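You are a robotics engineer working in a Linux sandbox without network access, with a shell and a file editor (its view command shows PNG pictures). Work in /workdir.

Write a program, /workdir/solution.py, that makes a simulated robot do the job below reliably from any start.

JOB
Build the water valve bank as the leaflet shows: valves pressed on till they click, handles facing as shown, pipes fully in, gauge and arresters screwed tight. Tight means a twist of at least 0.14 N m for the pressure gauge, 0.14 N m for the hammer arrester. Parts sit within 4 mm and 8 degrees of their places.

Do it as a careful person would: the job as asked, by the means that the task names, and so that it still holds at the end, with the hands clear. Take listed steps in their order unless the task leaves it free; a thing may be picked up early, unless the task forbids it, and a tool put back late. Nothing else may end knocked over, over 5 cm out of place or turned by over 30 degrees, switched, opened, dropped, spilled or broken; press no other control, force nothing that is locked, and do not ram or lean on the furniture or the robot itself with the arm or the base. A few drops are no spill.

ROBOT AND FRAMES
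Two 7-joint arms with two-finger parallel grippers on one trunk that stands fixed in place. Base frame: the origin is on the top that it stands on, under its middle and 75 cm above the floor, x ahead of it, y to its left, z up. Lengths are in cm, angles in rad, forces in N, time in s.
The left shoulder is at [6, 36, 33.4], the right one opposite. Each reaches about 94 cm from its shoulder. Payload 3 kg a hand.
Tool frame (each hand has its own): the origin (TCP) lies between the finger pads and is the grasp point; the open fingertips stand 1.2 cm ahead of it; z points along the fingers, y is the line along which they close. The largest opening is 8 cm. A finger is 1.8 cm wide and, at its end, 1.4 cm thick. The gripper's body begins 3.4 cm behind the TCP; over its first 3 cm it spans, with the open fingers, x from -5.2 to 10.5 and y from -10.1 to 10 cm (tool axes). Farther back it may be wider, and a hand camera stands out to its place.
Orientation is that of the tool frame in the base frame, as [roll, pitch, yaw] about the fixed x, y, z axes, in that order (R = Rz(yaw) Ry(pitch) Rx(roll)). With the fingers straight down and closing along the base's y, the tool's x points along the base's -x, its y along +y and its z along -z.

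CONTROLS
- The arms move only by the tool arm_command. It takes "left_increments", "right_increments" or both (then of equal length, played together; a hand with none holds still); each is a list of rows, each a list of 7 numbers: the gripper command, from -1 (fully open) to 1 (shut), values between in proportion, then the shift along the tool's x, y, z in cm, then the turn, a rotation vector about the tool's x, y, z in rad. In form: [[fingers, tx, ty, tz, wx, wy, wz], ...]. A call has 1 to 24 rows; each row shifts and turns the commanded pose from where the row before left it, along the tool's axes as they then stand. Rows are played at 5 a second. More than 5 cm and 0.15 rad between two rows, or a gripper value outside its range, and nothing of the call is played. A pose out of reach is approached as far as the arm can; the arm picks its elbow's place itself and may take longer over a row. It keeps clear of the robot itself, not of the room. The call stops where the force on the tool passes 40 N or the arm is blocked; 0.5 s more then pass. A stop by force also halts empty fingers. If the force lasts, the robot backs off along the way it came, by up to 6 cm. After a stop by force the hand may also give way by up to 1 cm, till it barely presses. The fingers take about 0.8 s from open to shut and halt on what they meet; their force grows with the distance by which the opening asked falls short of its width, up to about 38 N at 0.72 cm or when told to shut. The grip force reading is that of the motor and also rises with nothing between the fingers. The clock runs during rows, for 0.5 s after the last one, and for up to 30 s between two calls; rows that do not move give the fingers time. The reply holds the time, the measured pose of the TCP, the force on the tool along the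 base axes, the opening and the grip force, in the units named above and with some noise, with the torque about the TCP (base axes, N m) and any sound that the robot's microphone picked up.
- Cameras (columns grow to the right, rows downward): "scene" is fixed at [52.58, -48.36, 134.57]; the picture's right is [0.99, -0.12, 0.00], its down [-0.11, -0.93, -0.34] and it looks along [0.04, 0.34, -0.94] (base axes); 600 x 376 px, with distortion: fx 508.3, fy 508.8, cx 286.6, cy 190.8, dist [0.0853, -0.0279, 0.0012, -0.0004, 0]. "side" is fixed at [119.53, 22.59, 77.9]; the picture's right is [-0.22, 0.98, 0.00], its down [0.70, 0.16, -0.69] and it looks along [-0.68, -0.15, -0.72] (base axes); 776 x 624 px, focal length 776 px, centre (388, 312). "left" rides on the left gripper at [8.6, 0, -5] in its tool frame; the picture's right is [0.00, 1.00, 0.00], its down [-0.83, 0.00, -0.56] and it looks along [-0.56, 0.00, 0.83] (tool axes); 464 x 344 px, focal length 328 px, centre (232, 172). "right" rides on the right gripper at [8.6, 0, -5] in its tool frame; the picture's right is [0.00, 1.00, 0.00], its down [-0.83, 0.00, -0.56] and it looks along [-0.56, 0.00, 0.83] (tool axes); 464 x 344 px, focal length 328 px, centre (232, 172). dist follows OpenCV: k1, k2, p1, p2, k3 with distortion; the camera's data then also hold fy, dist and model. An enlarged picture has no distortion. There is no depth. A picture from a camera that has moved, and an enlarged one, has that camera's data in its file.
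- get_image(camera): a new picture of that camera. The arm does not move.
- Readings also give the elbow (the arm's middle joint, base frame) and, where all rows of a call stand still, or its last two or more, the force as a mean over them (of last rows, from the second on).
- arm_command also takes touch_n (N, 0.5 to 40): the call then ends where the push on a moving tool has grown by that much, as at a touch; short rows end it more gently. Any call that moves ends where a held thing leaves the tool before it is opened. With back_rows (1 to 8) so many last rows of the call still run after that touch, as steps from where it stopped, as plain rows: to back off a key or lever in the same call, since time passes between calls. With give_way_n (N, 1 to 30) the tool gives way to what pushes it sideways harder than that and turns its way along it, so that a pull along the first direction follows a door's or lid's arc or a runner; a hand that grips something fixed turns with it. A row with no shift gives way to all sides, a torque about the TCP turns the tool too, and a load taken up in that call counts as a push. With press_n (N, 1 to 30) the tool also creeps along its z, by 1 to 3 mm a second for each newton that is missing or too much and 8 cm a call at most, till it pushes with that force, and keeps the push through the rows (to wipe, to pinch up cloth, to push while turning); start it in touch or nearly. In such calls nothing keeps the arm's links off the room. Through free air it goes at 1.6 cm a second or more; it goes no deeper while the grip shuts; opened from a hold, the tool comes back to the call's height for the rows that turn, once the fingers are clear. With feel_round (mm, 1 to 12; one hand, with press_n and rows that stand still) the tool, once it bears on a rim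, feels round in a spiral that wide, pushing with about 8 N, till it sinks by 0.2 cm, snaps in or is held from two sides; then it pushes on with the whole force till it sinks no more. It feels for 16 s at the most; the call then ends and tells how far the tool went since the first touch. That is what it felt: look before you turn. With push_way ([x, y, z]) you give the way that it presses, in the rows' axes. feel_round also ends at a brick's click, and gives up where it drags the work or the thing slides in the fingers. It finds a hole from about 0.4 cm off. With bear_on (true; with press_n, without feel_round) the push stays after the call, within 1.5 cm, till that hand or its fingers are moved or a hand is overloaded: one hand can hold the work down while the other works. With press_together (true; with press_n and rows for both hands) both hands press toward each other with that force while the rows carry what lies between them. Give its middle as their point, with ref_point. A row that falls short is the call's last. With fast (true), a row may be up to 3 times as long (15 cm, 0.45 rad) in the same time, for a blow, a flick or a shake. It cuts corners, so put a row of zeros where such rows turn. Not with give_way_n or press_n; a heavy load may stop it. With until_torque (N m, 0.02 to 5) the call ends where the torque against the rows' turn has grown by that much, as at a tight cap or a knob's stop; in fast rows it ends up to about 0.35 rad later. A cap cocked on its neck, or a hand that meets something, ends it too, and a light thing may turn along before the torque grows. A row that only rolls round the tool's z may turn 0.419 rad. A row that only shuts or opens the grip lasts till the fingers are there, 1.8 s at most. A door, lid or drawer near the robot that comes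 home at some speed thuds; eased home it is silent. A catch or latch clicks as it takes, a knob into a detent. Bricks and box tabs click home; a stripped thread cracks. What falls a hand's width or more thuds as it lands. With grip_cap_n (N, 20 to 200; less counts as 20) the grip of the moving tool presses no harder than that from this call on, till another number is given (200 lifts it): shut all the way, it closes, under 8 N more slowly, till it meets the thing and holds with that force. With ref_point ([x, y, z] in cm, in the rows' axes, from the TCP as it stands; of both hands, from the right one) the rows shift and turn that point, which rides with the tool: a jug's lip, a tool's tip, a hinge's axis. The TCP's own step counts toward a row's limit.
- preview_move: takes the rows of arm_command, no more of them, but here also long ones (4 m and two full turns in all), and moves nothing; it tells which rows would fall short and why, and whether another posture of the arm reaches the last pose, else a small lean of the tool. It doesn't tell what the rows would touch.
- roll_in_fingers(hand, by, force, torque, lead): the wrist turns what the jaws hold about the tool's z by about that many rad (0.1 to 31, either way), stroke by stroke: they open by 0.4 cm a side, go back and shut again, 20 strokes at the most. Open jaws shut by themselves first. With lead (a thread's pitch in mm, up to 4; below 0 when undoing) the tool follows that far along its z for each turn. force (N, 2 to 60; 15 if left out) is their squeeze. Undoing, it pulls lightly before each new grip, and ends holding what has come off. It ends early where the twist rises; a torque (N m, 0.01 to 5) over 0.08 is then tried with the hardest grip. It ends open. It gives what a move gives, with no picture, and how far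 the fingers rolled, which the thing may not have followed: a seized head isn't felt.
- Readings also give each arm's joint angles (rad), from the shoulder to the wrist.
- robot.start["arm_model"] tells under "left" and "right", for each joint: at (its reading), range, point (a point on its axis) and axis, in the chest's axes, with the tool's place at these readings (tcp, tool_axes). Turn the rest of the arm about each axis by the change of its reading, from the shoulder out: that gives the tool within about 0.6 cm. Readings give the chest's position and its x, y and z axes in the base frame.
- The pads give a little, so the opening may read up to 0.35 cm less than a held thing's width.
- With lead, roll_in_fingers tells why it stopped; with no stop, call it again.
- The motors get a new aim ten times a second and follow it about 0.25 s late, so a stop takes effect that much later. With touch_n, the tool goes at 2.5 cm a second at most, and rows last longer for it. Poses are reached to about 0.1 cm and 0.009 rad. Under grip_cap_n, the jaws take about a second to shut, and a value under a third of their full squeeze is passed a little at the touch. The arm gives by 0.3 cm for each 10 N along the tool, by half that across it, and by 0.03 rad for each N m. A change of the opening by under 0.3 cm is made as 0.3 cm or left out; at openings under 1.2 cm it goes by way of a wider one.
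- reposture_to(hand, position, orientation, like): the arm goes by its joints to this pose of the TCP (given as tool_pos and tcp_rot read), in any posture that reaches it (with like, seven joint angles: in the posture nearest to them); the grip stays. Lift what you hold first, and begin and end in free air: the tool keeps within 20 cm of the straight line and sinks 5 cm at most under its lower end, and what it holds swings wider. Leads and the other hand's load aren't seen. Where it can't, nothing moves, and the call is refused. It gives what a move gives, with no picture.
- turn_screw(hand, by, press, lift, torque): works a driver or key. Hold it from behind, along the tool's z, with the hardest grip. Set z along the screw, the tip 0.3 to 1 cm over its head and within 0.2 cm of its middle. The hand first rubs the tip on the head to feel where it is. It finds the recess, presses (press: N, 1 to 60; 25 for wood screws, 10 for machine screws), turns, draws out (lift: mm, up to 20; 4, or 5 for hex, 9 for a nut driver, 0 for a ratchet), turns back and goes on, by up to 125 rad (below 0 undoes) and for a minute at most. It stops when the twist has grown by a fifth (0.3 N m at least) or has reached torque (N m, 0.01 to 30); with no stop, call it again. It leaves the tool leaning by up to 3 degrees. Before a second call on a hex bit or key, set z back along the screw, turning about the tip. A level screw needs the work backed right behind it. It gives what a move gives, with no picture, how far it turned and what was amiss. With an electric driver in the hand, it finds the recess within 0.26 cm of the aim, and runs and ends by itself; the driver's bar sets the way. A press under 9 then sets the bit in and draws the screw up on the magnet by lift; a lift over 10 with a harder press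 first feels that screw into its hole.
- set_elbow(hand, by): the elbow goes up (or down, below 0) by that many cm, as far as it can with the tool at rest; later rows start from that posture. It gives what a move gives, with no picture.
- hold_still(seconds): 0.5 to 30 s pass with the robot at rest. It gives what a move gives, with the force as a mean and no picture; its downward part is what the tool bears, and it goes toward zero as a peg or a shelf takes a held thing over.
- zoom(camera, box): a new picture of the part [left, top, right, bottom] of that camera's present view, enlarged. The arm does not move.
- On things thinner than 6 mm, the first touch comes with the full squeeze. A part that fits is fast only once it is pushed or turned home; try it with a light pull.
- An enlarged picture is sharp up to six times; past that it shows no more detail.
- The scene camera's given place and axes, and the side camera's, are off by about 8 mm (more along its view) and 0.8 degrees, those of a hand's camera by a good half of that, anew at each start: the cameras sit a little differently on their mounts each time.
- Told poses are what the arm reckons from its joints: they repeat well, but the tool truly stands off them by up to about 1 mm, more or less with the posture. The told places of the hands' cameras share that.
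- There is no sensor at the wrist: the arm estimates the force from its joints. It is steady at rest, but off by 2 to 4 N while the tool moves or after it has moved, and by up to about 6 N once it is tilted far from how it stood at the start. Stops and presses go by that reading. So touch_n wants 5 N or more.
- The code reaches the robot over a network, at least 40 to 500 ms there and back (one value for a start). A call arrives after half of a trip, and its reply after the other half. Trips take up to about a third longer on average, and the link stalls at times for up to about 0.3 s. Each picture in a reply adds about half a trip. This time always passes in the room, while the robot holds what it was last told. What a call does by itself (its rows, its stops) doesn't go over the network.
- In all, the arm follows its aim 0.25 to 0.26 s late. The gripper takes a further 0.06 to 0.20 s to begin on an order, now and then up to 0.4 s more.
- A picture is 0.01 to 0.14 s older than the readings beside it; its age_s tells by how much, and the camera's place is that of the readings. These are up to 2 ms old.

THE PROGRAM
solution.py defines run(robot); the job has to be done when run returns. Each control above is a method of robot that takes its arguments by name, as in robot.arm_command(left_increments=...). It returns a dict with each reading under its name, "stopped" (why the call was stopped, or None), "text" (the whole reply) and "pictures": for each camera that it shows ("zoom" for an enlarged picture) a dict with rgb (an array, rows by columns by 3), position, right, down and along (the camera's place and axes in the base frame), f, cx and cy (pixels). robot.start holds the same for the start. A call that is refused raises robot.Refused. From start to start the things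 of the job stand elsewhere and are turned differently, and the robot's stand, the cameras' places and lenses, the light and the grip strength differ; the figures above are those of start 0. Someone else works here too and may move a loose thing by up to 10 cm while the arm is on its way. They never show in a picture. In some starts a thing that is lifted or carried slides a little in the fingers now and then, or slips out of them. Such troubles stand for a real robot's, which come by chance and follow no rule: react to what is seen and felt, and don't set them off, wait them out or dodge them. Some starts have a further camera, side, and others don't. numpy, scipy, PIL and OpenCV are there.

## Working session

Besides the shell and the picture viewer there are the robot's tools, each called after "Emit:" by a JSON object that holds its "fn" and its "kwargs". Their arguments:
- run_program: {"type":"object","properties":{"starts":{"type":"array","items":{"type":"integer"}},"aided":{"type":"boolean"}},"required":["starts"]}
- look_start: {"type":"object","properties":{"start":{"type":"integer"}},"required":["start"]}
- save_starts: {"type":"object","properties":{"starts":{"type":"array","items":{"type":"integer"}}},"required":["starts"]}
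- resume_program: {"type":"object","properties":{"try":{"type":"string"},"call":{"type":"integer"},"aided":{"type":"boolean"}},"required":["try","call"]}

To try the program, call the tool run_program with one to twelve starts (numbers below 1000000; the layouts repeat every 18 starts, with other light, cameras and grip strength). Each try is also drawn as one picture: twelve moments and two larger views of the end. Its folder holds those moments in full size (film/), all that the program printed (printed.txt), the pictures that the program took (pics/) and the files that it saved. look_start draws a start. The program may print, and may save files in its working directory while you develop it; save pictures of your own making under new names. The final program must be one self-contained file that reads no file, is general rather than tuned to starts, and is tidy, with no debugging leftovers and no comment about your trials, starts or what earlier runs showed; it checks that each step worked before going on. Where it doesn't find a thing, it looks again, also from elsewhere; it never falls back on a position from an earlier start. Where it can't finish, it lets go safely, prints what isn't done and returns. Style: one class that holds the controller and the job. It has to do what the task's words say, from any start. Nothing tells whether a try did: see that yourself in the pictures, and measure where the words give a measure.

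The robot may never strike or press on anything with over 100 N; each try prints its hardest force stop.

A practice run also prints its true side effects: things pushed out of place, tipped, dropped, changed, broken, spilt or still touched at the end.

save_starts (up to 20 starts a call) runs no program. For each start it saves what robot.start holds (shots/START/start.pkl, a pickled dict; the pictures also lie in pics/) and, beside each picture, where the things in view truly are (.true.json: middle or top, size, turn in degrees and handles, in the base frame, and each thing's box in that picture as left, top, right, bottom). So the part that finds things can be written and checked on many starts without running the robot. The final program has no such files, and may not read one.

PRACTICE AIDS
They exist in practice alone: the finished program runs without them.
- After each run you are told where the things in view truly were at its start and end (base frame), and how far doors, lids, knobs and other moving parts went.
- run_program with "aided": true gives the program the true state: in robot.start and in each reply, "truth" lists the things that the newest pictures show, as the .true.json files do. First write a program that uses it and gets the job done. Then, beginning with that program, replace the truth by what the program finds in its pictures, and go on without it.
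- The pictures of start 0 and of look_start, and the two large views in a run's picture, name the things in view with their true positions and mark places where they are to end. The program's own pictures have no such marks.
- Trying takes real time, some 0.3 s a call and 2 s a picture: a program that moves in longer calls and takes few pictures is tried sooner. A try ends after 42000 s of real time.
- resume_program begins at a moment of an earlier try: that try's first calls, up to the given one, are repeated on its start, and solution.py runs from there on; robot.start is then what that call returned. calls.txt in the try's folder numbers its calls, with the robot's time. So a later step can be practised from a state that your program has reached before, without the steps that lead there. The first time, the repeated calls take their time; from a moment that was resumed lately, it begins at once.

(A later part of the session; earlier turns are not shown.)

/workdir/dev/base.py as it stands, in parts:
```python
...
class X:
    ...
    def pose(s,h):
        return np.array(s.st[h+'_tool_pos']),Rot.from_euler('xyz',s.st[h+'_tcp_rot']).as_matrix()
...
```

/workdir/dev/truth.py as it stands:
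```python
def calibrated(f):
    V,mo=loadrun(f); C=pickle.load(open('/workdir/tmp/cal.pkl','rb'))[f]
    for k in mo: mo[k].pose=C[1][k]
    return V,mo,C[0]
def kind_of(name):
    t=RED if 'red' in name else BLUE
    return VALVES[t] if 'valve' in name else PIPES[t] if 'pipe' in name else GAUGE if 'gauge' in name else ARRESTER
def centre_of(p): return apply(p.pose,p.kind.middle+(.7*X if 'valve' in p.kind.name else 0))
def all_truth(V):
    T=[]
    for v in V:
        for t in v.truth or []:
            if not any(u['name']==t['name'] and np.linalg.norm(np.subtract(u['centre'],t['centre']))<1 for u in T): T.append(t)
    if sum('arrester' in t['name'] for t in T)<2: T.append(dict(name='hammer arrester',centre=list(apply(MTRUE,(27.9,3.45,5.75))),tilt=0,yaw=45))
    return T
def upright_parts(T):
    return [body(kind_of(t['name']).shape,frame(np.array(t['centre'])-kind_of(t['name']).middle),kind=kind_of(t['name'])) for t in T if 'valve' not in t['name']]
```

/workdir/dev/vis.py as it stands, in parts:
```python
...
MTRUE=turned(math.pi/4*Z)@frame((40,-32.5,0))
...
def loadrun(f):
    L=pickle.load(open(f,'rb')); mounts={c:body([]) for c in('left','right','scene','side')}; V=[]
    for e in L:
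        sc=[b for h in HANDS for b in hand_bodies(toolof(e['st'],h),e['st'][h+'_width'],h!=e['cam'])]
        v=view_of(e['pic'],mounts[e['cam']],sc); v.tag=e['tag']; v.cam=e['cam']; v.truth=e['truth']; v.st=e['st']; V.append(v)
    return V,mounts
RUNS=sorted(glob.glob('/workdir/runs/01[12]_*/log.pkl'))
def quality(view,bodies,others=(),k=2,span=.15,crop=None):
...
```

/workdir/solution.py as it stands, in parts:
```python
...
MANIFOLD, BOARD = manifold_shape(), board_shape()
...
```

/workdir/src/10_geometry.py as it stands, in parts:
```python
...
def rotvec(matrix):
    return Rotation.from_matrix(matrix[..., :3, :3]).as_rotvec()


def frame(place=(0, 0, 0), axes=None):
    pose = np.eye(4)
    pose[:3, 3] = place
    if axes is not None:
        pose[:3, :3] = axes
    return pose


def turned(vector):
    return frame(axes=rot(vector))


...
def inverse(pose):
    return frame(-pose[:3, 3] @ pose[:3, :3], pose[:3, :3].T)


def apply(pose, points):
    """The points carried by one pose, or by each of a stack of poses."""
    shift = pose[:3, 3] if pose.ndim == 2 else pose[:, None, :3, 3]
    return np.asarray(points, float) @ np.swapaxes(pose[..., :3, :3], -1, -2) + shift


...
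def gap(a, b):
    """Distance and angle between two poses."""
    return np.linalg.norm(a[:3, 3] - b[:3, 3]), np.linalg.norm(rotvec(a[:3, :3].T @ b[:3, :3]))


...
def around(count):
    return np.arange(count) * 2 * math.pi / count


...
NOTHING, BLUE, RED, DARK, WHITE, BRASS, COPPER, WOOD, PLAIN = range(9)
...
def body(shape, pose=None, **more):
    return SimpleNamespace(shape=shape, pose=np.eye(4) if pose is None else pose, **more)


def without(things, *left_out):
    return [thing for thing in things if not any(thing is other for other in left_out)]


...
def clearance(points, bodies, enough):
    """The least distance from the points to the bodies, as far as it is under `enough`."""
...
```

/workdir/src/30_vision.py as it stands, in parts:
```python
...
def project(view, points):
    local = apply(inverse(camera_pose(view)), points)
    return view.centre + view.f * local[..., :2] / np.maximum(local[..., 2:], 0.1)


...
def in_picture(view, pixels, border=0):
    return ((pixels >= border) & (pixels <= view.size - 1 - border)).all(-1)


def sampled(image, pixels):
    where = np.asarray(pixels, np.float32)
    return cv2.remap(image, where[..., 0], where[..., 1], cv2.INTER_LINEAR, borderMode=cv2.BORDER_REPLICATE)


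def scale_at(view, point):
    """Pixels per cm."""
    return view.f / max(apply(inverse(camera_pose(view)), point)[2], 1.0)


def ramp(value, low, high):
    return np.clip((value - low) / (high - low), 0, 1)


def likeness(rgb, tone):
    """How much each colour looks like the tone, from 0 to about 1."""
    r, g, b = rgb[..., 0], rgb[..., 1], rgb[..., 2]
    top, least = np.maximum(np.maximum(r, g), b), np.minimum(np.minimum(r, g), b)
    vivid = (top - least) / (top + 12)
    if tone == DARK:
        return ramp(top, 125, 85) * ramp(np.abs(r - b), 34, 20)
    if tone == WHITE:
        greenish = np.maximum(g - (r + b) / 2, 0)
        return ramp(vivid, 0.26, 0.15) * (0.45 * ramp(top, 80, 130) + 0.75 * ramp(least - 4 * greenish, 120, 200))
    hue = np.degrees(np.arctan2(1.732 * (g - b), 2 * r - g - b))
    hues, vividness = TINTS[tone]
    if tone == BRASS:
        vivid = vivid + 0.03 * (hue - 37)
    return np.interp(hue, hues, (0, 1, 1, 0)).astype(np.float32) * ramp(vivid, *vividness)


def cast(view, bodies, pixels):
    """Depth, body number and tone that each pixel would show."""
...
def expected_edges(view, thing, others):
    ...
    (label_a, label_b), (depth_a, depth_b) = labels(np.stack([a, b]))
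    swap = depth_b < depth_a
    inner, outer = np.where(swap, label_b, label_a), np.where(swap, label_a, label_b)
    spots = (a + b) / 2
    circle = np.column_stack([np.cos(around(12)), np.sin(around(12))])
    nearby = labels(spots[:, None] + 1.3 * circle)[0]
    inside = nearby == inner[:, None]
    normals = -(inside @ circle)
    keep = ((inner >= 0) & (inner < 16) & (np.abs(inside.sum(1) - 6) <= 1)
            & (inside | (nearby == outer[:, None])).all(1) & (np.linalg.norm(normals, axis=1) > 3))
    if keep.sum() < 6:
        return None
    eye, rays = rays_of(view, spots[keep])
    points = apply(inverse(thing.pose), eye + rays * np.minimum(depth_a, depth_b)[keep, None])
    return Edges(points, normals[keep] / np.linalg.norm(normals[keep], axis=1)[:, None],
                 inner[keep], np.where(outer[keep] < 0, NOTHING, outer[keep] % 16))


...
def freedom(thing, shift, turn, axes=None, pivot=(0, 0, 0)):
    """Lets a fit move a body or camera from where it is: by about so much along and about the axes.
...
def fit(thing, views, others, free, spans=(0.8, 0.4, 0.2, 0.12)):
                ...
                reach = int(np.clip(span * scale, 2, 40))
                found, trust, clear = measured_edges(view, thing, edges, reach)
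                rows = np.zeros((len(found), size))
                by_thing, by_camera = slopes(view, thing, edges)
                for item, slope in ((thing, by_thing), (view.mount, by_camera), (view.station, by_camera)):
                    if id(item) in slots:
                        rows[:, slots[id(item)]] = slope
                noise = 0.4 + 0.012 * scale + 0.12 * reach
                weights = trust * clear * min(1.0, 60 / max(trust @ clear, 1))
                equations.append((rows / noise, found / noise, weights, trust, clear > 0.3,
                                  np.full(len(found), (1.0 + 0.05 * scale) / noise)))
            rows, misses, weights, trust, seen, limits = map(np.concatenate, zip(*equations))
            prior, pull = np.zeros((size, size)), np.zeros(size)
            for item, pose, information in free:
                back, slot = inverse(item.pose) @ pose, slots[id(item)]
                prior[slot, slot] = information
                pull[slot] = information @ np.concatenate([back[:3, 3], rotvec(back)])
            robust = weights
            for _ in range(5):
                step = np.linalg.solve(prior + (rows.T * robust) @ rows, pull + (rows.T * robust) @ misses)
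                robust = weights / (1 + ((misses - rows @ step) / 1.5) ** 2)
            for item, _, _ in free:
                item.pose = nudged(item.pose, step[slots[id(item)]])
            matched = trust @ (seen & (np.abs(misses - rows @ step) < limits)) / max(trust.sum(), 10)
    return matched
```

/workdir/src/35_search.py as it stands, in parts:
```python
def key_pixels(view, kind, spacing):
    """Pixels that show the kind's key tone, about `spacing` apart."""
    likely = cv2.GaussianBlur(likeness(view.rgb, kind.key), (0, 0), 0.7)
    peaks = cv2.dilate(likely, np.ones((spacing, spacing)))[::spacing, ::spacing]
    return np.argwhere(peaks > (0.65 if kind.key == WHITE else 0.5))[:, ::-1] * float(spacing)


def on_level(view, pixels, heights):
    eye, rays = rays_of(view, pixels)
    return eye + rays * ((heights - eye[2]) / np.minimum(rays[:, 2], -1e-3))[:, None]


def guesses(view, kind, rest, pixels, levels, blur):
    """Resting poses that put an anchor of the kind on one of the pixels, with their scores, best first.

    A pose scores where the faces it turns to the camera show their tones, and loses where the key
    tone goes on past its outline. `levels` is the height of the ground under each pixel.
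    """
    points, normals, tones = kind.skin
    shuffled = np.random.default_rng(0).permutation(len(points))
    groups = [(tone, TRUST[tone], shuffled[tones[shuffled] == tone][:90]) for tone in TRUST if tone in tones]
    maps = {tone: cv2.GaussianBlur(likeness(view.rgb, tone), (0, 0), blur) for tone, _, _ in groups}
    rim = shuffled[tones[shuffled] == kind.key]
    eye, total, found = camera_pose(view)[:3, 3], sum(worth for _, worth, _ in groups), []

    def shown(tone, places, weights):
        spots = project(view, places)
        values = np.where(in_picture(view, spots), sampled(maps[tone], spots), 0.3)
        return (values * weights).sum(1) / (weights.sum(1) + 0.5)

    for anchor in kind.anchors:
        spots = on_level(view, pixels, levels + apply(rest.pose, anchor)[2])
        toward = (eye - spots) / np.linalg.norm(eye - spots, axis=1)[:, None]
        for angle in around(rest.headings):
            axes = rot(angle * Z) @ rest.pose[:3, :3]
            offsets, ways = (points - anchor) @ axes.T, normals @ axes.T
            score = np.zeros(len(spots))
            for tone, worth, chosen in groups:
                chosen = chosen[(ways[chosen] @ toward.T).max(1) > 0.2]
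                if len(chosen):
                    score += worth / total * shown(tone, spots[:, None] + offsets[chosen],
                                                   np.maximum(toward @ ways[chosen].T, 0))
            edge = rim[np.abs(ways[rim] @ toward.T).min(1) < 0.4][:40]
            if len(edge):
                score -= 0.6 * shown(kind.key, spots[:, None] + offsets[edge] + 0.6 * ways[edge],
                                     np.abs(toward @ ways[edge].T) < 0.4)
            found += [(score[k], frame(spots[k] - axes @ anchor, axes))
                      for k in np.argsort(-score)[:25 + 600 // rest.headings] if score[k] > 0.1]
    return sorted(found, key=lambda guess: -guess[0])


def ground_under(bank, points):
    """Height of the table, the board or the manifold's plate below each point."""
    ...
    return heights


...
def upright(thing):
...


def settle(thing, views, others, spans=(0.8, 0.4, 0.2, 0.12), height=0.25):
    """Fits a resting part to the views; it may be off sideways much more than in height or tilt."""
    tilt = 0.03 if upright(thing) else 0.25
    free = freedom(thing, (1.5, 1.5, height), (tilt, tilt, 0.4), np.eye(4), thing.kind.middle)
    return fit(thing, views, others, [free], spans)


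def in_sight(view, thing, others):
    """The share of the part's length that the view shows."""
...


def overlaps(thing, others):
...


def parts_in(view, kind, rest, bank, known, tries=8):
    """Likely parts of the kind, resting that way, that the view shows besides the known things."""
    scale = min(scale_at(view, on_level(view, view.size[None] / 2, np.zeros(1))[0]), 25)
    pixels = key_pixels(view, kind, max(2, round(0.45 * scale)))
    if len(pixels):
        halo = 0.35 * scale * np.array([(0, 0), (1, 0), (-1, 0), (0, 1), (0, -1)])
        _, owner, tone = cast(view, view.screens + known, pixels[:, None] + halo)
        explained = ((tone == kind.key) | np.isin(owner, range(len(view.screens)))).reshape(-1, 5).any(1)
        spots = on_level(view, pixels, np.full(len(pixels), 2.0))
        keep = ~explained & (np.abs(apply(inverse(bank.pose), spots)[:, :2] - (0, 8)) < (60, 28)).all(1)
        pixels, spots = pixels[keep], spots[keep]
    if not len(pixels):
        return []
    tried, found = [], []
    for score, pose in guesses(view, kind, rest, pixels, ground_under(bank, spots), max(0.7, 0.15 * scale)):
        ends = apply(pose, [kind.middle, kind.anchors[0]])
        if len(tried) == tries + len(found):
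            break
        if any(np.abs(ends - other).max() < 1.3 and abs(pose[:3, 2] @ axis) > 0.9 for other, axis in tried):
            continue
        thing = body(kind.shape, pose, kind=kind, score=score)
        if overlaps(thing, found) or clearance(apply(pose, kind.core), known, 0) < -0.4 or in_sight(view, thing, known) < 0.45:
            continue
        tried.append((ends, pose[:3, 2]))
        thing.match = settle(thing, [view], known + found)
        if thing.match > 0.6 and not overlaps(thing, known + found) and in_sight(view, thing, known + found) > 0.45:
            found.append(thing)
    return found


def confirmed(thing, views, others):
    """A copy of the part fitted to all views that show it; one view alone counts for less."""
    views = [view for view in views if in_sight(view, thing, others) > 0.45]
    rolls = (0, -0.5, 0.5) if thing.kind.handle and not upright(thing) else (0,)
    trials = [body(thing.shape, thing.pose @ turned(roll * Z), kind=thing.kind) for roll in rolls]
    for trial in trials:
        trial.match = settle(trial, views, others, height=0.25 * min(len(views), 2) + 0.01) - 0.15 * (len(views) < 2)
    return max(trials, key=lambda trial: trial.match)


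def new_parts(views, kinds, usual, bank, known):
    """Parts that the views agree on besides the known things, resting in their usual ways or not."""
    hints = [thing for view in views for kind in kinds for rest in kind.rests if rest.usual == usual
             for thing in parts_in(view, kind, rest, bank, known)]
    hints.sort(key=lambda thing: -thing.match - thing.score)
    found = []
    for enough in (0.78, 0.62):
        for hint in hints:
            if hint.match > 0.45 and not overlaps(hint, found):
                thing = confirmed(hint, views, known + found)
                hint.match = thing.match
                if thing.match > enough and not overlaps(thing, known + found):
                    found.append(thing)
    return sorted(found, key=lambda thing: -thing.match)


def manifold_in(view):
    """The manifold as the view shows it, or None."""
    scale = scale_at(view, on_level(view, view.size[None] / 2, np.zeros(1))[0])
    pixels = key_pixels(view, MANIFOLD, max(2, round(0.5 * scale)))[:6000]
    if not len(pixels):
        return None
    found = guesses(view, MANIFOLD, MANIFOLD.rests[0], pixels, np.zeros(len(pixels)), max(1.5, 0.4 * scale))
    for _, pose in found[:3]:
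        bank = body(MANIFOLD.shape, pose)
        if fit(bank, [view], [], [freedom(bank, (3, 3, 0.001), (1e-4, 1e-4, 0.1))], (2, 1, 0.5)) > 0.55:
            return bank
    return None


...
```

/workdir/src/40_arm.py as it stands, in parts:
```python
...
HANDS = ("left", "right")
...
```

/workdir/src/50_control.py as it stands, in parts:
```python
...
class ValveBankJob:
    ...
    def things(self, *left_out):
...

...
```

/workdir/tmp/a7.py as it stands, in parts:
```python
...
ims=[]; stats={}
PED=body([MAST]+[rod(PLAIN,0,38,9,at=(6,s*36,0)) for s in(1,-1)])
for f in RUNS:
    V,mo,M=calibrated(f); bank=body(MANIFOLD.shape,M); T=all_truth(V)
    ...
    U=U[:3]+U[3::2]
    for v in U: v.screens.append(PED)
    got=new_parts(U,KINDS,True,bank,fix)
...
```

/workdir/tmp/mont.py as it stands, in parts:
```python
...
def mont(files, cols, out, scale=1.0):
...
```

View /workdir/tmp/m.png

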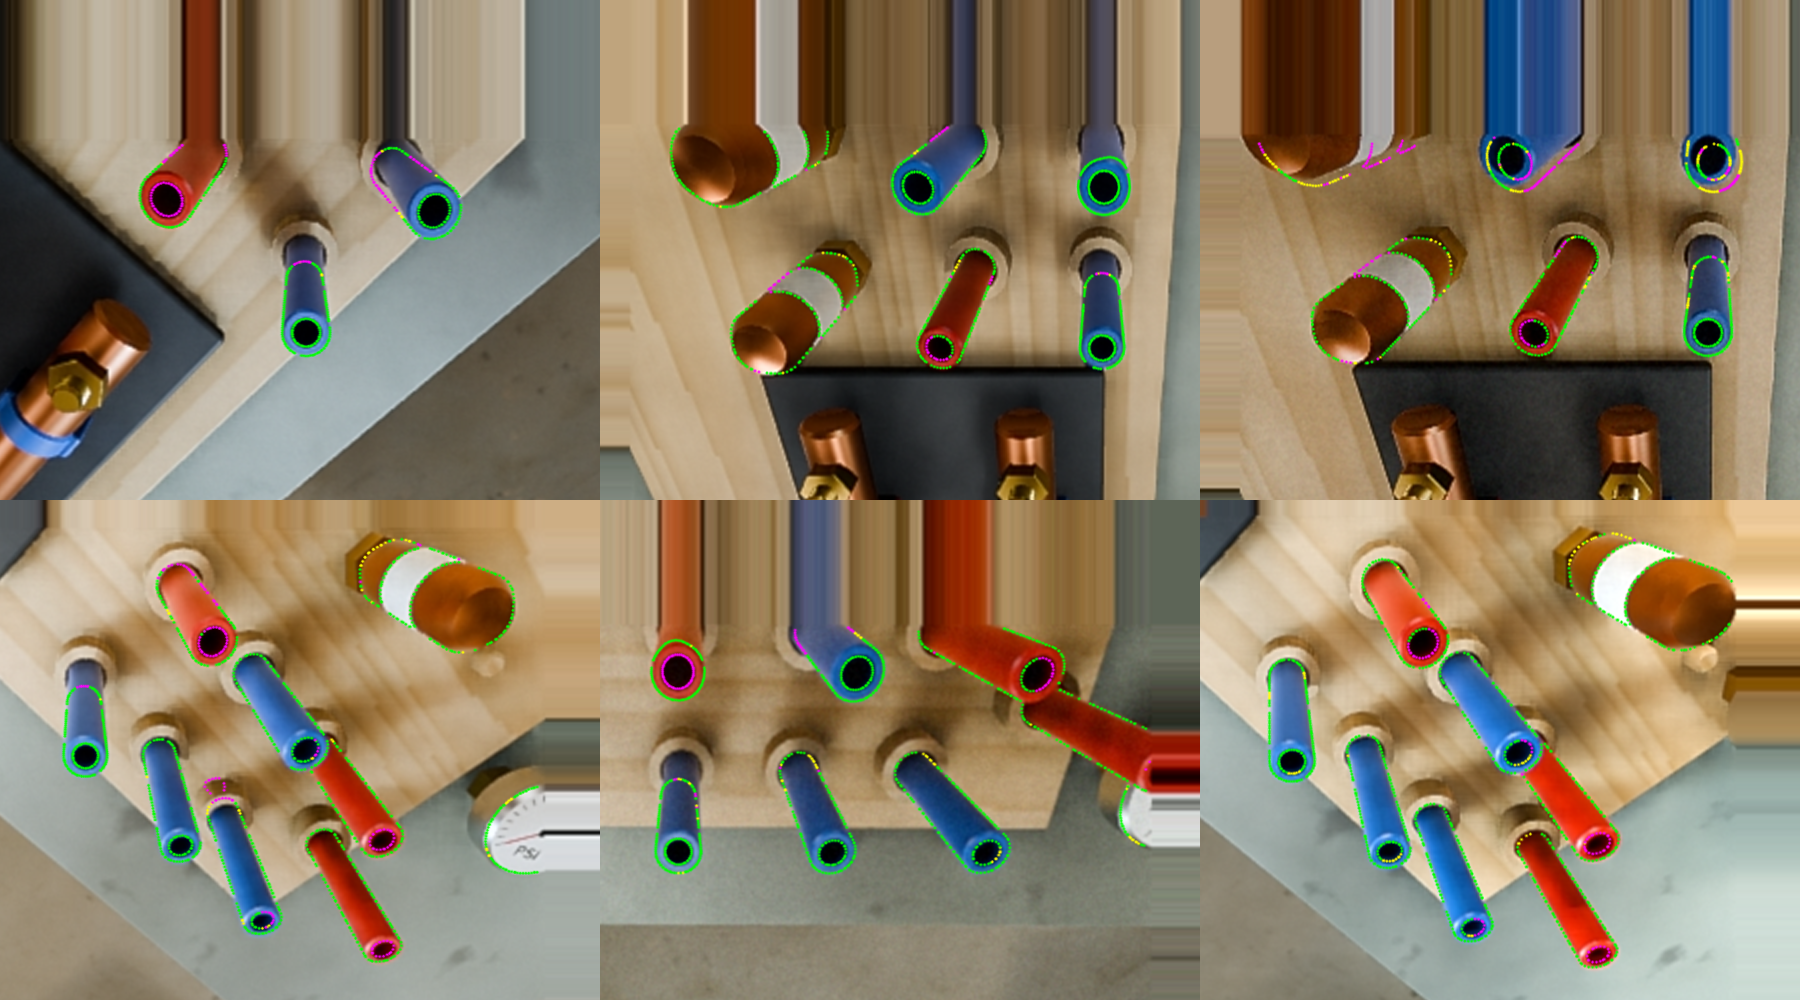

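```bash
cd /workdir && cat > tmp/b4.py <<'E'
exec(open('/workdir/dev/vis.py').read()); exec(open('/workdir/dev/truth.py').read())
for f in RUNS[::2]+RUNS[5:6]:
    V,mo,M=calibrated(f); bank=body(MANIFOLD.shape,M); T=all_truth(V); P=upright_parts(T)
    for v in V:
        if 'pipe' in v.tag:
            v.screens.append(body(RACK,M)); p=next(p for p in P if 'pipe' in p.kind.name); a=p.pose.copy()
            col=sampled(v.rgb,project(v,apply(p.pose,[(0,0,z) for z in (10,6,5,4,3,2.4)]))[None])[0]
            m=settle(p,[v],without(P,p)+[bank,body(BOARD,M)]); d=inverse(a)@p.pose
            print(f[-16:-8],v.tag,round(m,2),d[:3,3].round(2),rotvec(d).round(3)); p.pose=a
            q=next(p for p in P if 'red pipe' in p.kind.name)
            if 'far' in v.tag: print('   ',col.round().astype(int).tolist(),sampled(v.rgb,project(v,apply(q.pose,[(0,0,10),(.6,0,10)]))[None])[0].round().tolist())
E
python3 tmp/b4.py
```

```text
start100 far blue pipe 0.93 [-0.04 -1.14 -0.14] [-0.103  0.019  0.323]
    [[0, 0, 2], [42, 55, 93], [41, 55, 90], [43, 54, 88], [45, 54, 88], [45, 54, 87]] [[9.0, 1.0, 0.0], [189.0, 49.0, 29.0]]
start100 near blue pipe 0.97 [ 0.01 -0.68 -0.09] [-0.055 -0.001 -0.003]
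start114 far blue pipe 0.95 [-0.52 -0.82 -0.2 ] [-0.07   0.058  0.045]
    [[0, 1, 5], [34, 51, 84], [33, 48, 81], [38, 50, 82], [38, 49, 79], [39, 48, 76]] [[12.0, 0.0, 0.0], [66.0, 2.0, 0.0]]
start114 near blue pipe 0.97 [-0.04 -0.26  0.01] [-0.016  0.005 -0.149]
start117 far blue pipe 0.94 [-0.5  -0.51 -0.1 ] [-0.08   0.027 -0.416]
    [[0, 0, 4], [42, 60, 95], [46, 62, 100], [49, 63, 98], [57, 70, 101], [50, 64, 97]] [[1.0, 0.0, 0.0], [163.0, 31.0, 15.0]]
start117 near blue pipe 0.93 [-0.38 -0.25 -0.16] [-0.034  0.028  0.394]
start120 far blue pipe 0.94 [ 1.31 -0.21 -0.29] [-0.076 -0.1    1.186]
    [[0, 1, 5], [70, 92, 134], [73, 93, 132], [78, 96, 134], [79, 95, 130], [80, 93, 127]] [[22.0, 0.0, 0.0], [213.0, 71.0, 47.0]]
start120 near blue pipe 0.85 [ 0.07 -0.22 -0.17] [-0.012  0.016  0.088]
start125 far blue pipe 0.93 [ 0.84 -0.8  -0.17] [-0.099 -0.061  0.212]
    [[0, 0, 4], [47, 69, 109], [46, 65, 102], [45, 63, 102], [47, 62, 98], [49, 64, 99]] [[23.0, 1.0, 1.0], [195.0, 66.0, 46.0]]
start125 near blue pipe 0.92 [ 0.54 -0.37 -0.36] [-0.026 -0.027 -0.197]
start119 far blue pipe 0.93 [-0.51 -0.01 -0.17] [-0.007  0.033  0.162]
    [[1, 11, 35], [61, 107, 169], [66, 109, 171], [68, 110, 169], [71, 111, 168], [71, 110, 167]] [[19.0, 0.0, 0.0], [206.0, 160.0, 126.0]]
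start119 near blue pipe 0.9 [-0.63  0.03 -0.22] [0.004 0.061 0.381]
```

```bash
cd /workdir && python3 - <<'E'
s=open('src/30_vision.py').read()
s=s.replace("* ramp(vivid, *vividness)","* ramp(vivid, *vividness) * ramp(top, 18, 42)")
s=s.replace("min(1.0, 60 / max(trust @ clear, 1))","min(1.0, 25 / max(trust @ clear, 1))")
s=s.replace("""    keep = ((inner >= 0) & (inner < 16) & (np.abs(inside.sum(1) - 6) <= 1)
""","""    crossing = (outer >= 16) & (np.maximum(depth_a, depth_b) < np.minimum(depth_a, depth_b) + 0.05)
    keep = ((inner >= 0) & (inner < 16) & ~crossing & (np.abs(inside.sum(1) - 6) <= 1)
""")
open('src/30_vision.py','w').write(s)
s=open('src/35_search.py').read()
s=s.replace("tilt = 0.03 if upright(thing) else 0.25","tilt = 0.005 if upright(thing) else 0.25")
open('src/35_search.py','w').write(s)
s=open('tmp/a7.py').read()
s=s.replace("v.screens.append(PED)","v.screens+=[PED,body(RACK,M)]").replace("for f in RUNS:","for f in RUNS[eval(sys.argv[1])]:")
open('tmp/a7.py','w').write(s)
E
python3 tmp/b4.py | grep start; export OMP_NUM_THREADS=1 OPENBLAS_NUM_THREADS=1; python3 -m cProfile -s tottime tmp/a7.py "slice(0,2)" | head -28 | cut -c1-220
```

```text
start100 far blue pipe 0.88 [ 0.   -0.11 -0.15] [-0.002 -0.001  0.171]
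start100 near blue pipe 0.99 [-0.   -0.25 -0.2 ] [-0.003  0.    -0.016]
start114 far blue pipe 0.97 [ 0.05 -0.1  -0.15] [-0.     0.002  0.687]
start114 near blue pipe 1.0 [-0.12 -0.29 -0.24] [-0.003  0.001  0.204]
start117 far blue pipe 0.87 [-0.09  0.23 -0.09] [0.    0.002 0.027]
start117 near blue pipe 1.0 [-0.31 -0.06 -0.38] [-0.003  0.002  0.633]
start120 far blue pipe 0.92 [ 0.1  -0.13 -0.17] [ 0.001 -0.003  0.638]
start120 near blue pipe 0.92 [ 0.46 -0.12 -0.42] [-0.    -0.002  0.028]
start125 far blue pipe 0.87 [ 0.18  0.14 -0.23] [ 0.002 -0.004  0.099]
start125 near blue pipe 0.99 [ 0.33 -0.1  -0.38] [-0.001 -0.002 -0.042]
start119 far blue pipe 0.97 [-0.14  0.09 -0.21] [ 0.001 -0.002  0.352]
start119 near blue pipe 0.9 [-0.01  0.1  -0.26] [-0.    -0.001  0.363]
start100 6 25.7 missed ['blue valve', 'blue valve'] ['ok red valve m0.68 d0.6'] [('scene', 1.2), ('side', None), ('left', 0.8), ('right', 0.9)] 3.8
start112 6 28.6 missed ['blue valve', 'red valve'] ['BAD red valve m1.00 d15.9'] [('scene', 3.0), ('side', 1.0), ('left', None), ('right', 0.4)] 4.7
('arrester', np.True_) 4 match [0.83 0.84 0.87 0.9  0.91] d [0.3  0.46 0.48]
('gauge', np.True_) 2 match [0.74 0.75 0.81 0.86 0.87] d [0.2  0.28 0.3 ]
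('pipe', np.True_) 14 match [0.82 0.89 0.94 0.97 0.98] d [0.28 0.45 0.6 ]
('valve', np.False_) 1 match [1. 1. 1. 1. 1.] d [15.9 15.9 15.9]
('valve', np.True_) 10 match [0.68 0.75 0.8  0.93 0.96] d [0.24 0.4  0.58]
         34866954 function calls (34823381 primitive calls) in 66.729 seconds

   Ordered by: internal time

   ncalls  tottime  percall  cumtime  percall filename:lineno(function)
    32365   25.049    0.001   37.364    0.001 30_vision.py:71(cast)
  1176423    5.980    0.000    5.980    0.000 {method 'reduce' of 'numpy.ufunc' objects}
   574547    3.247    0.000    4.079    0.000 10_geometry.py:43(apply)
    28689    2.427    0.000    4.263    0.000 30_vision.py:25(project)
      101    2.199    0.022   11.333    0.112 35_search.py:13(guesses)
    24829    1.713    0.000    1.713    0.000 {remap}
     7384    1.632    0.000    4.427    0.001 30_vision.py:153(measured_edges)
   529733    1.407    0.000    3.102    0.000 10_geometry.py:39(inverse)
    27446    1.273    0.000    2.187    0.000 30_vision.py:54(likeness)
   793837    1.163    0.000    1.598    0.000 _twodim_base_impl.py:176(eye)
      875    0.947    0.001   46.275    0.053 30_vision.py:201(fit)
    24969    0.921    0.000    3.172    0.000 30_vision.py:36(in_picture)
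     3720    0.896    0.000   37.485    0.010 30_vision.py:111(expected_edges)
   785192    0.871    0.000    2.449    0.000 10_geometry.py:19(frame)
   142830    0.868    0.000    0.868    0.000 {Rodrigues}
   717893    0.854    0.000    0.854    0.000 {method 'astype' of 'numpy.ndarray' objects}
```

```bash
cd /workdir && python3 - <<'E'
s=open('src/35_search.py').read()
a=s.index('def confirmed'); b=s.index('def manifold_in')
s=s[:a]+'''def confirmed(thing, views, others):
    """A copy of the part fitted to all views that show it; one view alone counts for less."""
    views = [view for view in views if in_sight(view, thing, others) > 0.45]
    trials = []
    for roll in (0, -0.5, 0.5) if thing.kind.handle and not upright(thing) else (0,):
        trial = body(thing.shape, thing.pose @ turned(roll * Z), kind=thing.kind)
        trial.match = settle(trial, views, others, height=0.5 if views[1:] else 0.25) - (0 if views[1:] else 0.15)
        trials.append(trial)
        if not 0.4 < trial.match < 0.85:
            break
    return max(trials, key=lambda trial: trial.match)


def new_parts(views, kinds, usual, bank, known):
    """Parts that the views agree on besides the known things, resting in their usual ways or not."""
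    found, doubtful = [], []

    def weigh(hints, enough):
        for hint in sorted(hints, key=lambda thing: -thing.match):
            if hint.match > 0.45 and not overlaps(hint, found):
                thing = confirmed(hint, views, known + found)
                if not overlaps(thing, known + found):
                    (found if thing.match > enough else doubtful).append(thing)

    for view, kind in itertools.product(views, kinds):
        weigh([thing for rest in kind.rests if rest.usual == usual
               for thing in parts_in(view, kind, rest, bank, known + found)], 0.78)
    weigh(list(doubtful), 0.62)
    return sorted(found, key=lambda thing: -thing.match)


'''+s[b:]
s=s.replace("known, tries=8)","known, tries=5)")
open('src/35_search.py','w').write(s)
s=open('src/30_vision.py').read()
s=s.replace("/ max(trust.sum(), 10)\n","/ max(trust.sum(), 50)\n        if matched < 0.25:\n            break\n")
open('src/30_vision.py','w').write(s)
s=open('tmp/a7.py').read()
s=s.replace("    ms=[]\n","""    ms=[]
    for c,bs in [(np.array(t['centre']),[]) for i,t in enumerate(T) if i not in hit]+[(centre_of(p),[p]) for p in got if p.t<0 or p.match<.7]:
        vs=[v for v in U if in_picture(v,project(v,c),5)]; vs.sort(key=lambda v:-scale_at(v,c))
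        for v in (vs*4)[:4]:
            im=quality(v,bs,without(got,*bs)+fix); p=project(v,c)*2; s=scale_at(v,c)*2; A=np.array([[16/s,0,80-p[0]*16/s],[0,16/s,80-p[1]*16/s]])
            ims.append(cv2.warpAffine(im,A,(160,160),flags=cv2.INTER_CUBIC))
""").replace("    for v in V:\n        if v.tag=='whole' or","    for v in V[:0]:\n        if v.tag=='whole' or")+"mont(ims,12,sys.argv[2])\n"
open('tmp/a7.py','w').write(s)
E
export OMP_NUM_THREADS=1 OPENBLAS_NUM_THREADS=1; python3 tmp/a7.py "slice(0,5)" tmp/m.png > tmp/o1 & python3 tmp/a7.py "slice(5,9)" tmp/m2.png > tmp/o2; wait; cat tmp/o1 tmp/o2; python3 tmp/mont.py tmp/m.png 1 1 tmp/m.png tmp/m2.png
```

```text
start100 6 11.4 missed ['blue valve'] ['ok red valve m0.68 d0.8', 'ok blue valve m0.63 d0.3'] [] 0.1
start112 6 10.3 missed ['red valve'] ['ok blue valve m0.62 d0.6'] [] 0.1
start114 7 11.7 missed ['blue pipe', 'blue valve', 'blue valve'] ['BAD blue valve m0.76 d1.0'] [] 0.1
start116 7 13.9 missed [] ['ok red pipe m0.66 d0.2', 'ok red valve m0.62 d0.8'] [] 0.1
start117 7 11.7 missed [] [] [] 0.0
('arrester', np.True_) 10 match [0.84 0.87 0.89 0.93 0.94] d [0.24 0.49 0.71]
('gauge', np.True_) 5 match [0.73 0.74 0.78 0.9  0.92] d [0.18 0.26 0.29]
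('pipe', np.True_) 34 match [0.66 0.82 0.9  0.97 1.  ] d [0.21 0.41 0.53]
('valve', np.False_) 1 match [0.76 0.76 0.76 0.76 0.76] d [1.03 1.03 1.03]
('valve', np.True_) 31 match [0.62 0.68 0.83 0.92 0.96] d [0.27 0.61 0.79]
start119 7 15.3 missed ['hammer arrester'] ['ok blue valve m0.68 d0.3'] [] 0.1
start120 7 20.9 missed ['blue pipe'] ['ok red valve m0.65 d0.7'] [] 0.1
start122 7 13.3 missed ['blue pipe', 'blue pipe', 'hammer arrester'] ['ok blue valve m0.69 d0.1'] [] 0.1
start125 7 17.3 missed ['blue pipe', 'blue pipe', 'blue pipe', 'red pipe', 'hammer arrester'] ['ok blue valve m0.69 d0.3'] [] 0.1
('arrester', np.True_) 5 match [0.76 0.78 0.82 0.87 0.87] d [0.18 0.33 0.4 ]
('gauge', np.True_) 4 match [0.71 0.73 0.77 0.81 0.82] d [0.28 0.4  0.4 ]
('pipe', np.True_) 21 match [0.75 0.78 0.82 0.92 1.  ] d [0.31 0.42 0.84]
('valve', np.True_) 28 match [0.65 0.69 0.81 0.88 0.93] d [0.24 0.53 0.73]
```

View /workdir/tmp/m.png

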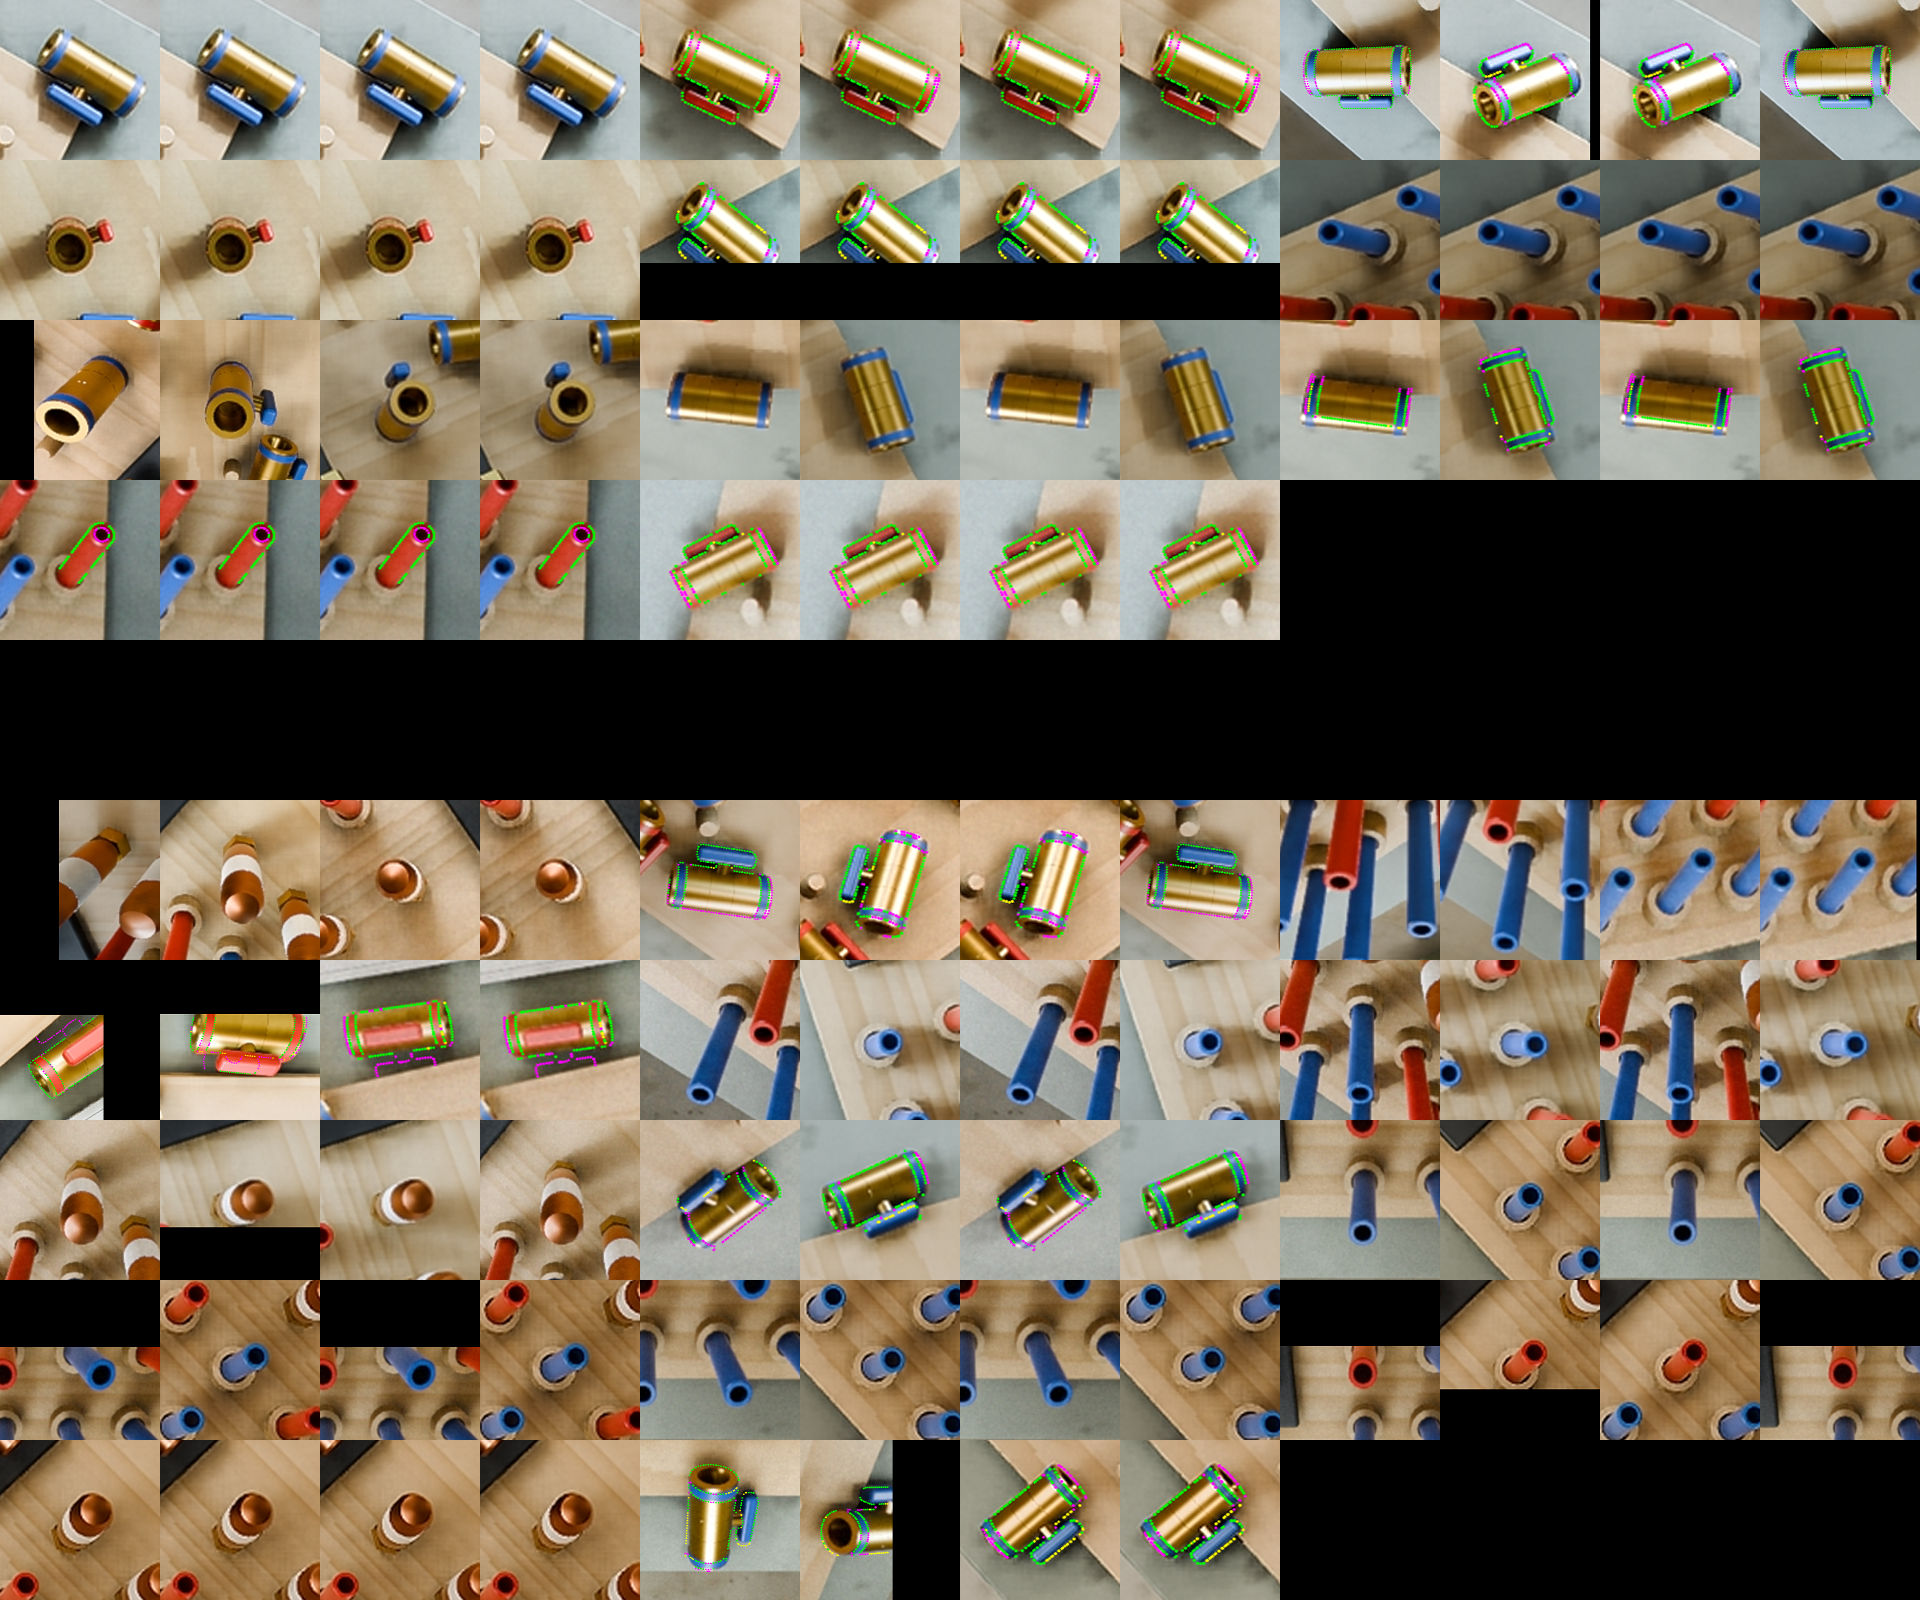

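```bash
cd /workdir && python3 - <<'E'
s=open('src/35_search.py').read()
s=s.replace("def guesses(view, kind, rest, pixels, levels, blur):","def guesses(view, kind, rest, pixels, blur, bank=None):")
s=s.replace("""tone goes on past its outline. `levels` is the height of the ground under each pixel.""","""tone goes on past its outline. Without a bank, the ground is the table.""")
s=s.replace("""        spots = on_level(view, pixels, levels + apply(rest.pose, anchor)[2])
""","""        heights = np.full(len(pixels), apply(rest.pose, anchor)[2])
        if bank is not None:
            heights += ground_under(bank, on_level(view, pixels, heights + BOARD_TOP))
        spots = on_level(view, pixels, heights)
""")
s=s.replace("""            found += [(score[k], frame(spots[k] - axes @ anchor, axes))
                      for k in np.argsort(-score)[:25 + 600 // rest.headings] if score[k] > 0.1]""","""            found += [(score[k], frame(spots[k] - axes @ anchor, axes), pixels[k])
                      for k in np.argsort(-score)[:25 + 600 // rest.headings] if score[k] > 0.1]""")
a=s.index('def parts_in'); b=s.index('def manifold_in')
s=s[:a]+'''def unexplained(view, kind, pixels, known, margin):
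    """Which of the pixels lie clear of the screens and of the kind's key tone on known things."""
    halo = margin * np.array([(0, 0), (1, 0), (-1, 0), (0, 1), (0, -1)])
    _, owner, tone = cast(view, view.screens + known, pixels[:, None] + halo)
    return ~((tone == kind.key) | ((tone == PLAIN) & (owner < len(view.screens)))).reshape(-1, 5).any(1)


def hints_in(view, kind, rest, bank, known, tries=5):
    """Likely parts of the kind, resting that way, that the view shows besides the known things."""
    scale = min(scale_at(view, on_level(view, view.size[None] / 2, np.zeros(1))[0]), 25)
    pixels = key_pixels(view, kind, max(2, round(0.45 * scale)))
    spots = apply(inverse(bank.pose), on_level(view, pixels, np.full(len(pixels), 2.0)))
    pixels = pixels[(np.abs(spots[:, :2] - (0, 8)) < (60, 32)).all(1)]
    if len(pixels):
        pixels = pixels[unexplained(view, kind, pixels, known, 0.35 * scale)]
    tried, found = [], []
    for _, pose, pixel in guesses(view, kind, rest, pixels, max(0.7, 0.15 * scale), bank) if len(pixels) else ():
        ends, thing = apply(pose, [kind.middle, kind.anchors[0]]), body(kind.shape, pose, kind=kind)
        if len(tried) == tries + len(found):
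            break
        if (any(np.abs(ends - other).max() < 1.3 and abs(pose[:3, 2] @ axis) > 0.9 for other, axis in tried)
                or cast(view, found, pixel)[1][0] >= 0 or clearance(apply(pose, kind.core), known, 0) < -0.4
                or in_sight(view, thing, known) < 0.45):
            continue
        tried.append((ends, pose[:3, 2]))
        thing.match = settle(thing, [view], known + found)
        if thing.match > 0.5 and not overlaps(thing, known + found):
            found.append(thing)
    return found


def confirmed(thing, views, others):
    """A copy of the part fitted to all views that show it; one view alone counts for less."""
    views = [view for view in views if in_sight(view, thing, others) > 0.45]
    height = 0.5 if len(views) > 1 else 0.25
    best = body(thing.shape, thing.pose, kind=thing.kind)
    best.match = settle(best, views, others, height=height)
    if thing.kind.handle and 0.4 < best.match < 0.85:
        rolled = [body(thing.shape, best.pose @ turned(roll * Z), kind=thing.kind) for roll in around(10)[1:]]
        trial = max(rolled, key=lambda other: settle(other, views, others, (0.6,), height))
        trial.match = settle(trial, views, others, height=height)
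        best = max(best, trial, key=lambda other: other.match)
    best.match -= 0.12 * (len(views) < 2)
    return best


def new_parts(views, kinds, usual, bank, known):
    """Parts that the views agree on besides the known things, resting in their usual ways or not."""
    found, doubtful = [], []

    def weigh(hints, enough):
        for hint in sorted(hints, key=lambda thing: -thing.match):
            if hint.match > 0.45 and not overlaps(hint, found):
                thing = confirmed(hint, views, known + found)
                if not overlaps(thing, known + found):
                    (found if thing.match > enough else doubtful).append(thing)

    for view, kind in itertools.product(views, kinds):
        for rest in kind.rests[::-1]:
            if rest.usual == usual:
                weigh(hints_in(view, kind, rest, bank, known + found), 0.76)
    weigh(list(doubtful), 0.6)
    return sorted(found, key=lambda thing: -thing.match)


'''+s[b:]
s=s.replace("""    found = guesses(view, MANIFOLD, MANIFOLD.rests[0], pixels, np.zeros(len(pixels)), max(1.5, 0.4 * scale))
    for _, pose in found[:3]:""","""    for _, pose, _ in guesses(view, MANIFOLD, MANIFOLD.rests[0], pixels, max(1.5, 0.4 * scale))[:3]:""")
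open('src/35_search.py','w').write(s)
E
cat > tmp/b5.py <<'E'
exec(open('/workdir/dev/vis.py').read()); exec(open('/workdir/dev/truth.py').read())
for f in RUNS:
    V,mo=loadrun(f); out=[]
    for h in HANDS:
        v=next(v for v in V if v.tag=='cal' and v.cam==h)
        scale = scale_at(v, on_level(v, v.size[None] / 2, np.zeros(1))[0])
        px=key_pixels(v,MANIFOLD,max(2,round(.5*scale))); G=guesses(v,MANIFOLD,MANIFOLD.rests[0],px,.4*scale)
        r=next((k for k,g in enumerate(G) if gap(g[1],MTRUE)[0]<2 and gap(g[1],MTRUE)[1]<.1),None)
        b=body(MANIFOLD.shape,G[0][1]); m=fit(b,[v],[],[freedom(b,(3,3,.001),(1e-4,1e-4,.1))],(2,1,.5))
        b2=body(MANIFOLD.shape,G[0][1]); m2=fit(b2,[v],[],[freedom(b2,(3,3,.8),(.01,.01,.1))],(2,1,.5))
        out.append((h,len(px),r,round(G[0][0],2),round(m,2),round(m2,2)))
    print(f[-16:-8],[tuple(float(x) if isinstance(x,np.floating) else x for x in o) for o in out])
E
export OMP_NUM_THREADS=1; python3 tmp/b5.py
```

```text
start100 [('left', 318, 0, 0.43, 0.9, 0.93), ('right', 322, 0, 0.42, 0.88, 0.88)]
start112 [('left', 298, 0, 0.39, 0.46, 0.88), ('right', 313, 0, 0.44, 0.91, 0.91)]
start114 [('left', 345, 0, 0.42, 0.39, 0.87), ('right', 413, 0, 0.42, 0.45, 0.84)]
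start116 [('left', 276, 0, 0.4, 0.69, 0.87), ('right', 252, 0, 0.4, 0.77, 0.86)]
start117 [('left', 406, 0, 0.45, 0.86, 0.86), ('right', 306, 0, 0.46, 0.79, 0.85)]
start119 [('left', 298, 0, 0.46, 0.83, 0.84), ('right', 312, 0, 0.45, 0.36, 0.87)]
start120 [('left', 258, 0, 0.34, 0.27, 0.9), ('right', 279, 0, 0.43, 0.89, 0.92)]
start122 [('left', 353, 0, 0.41, 0.89, 0.93), ('right', 314, 0, 0.43, 0.75, 0.9)]
start125 [('left', 375, 0, 0.43, 0.63, 0.86), ('right', 487, 0, 0.43, 0.81, 0.86)]
```

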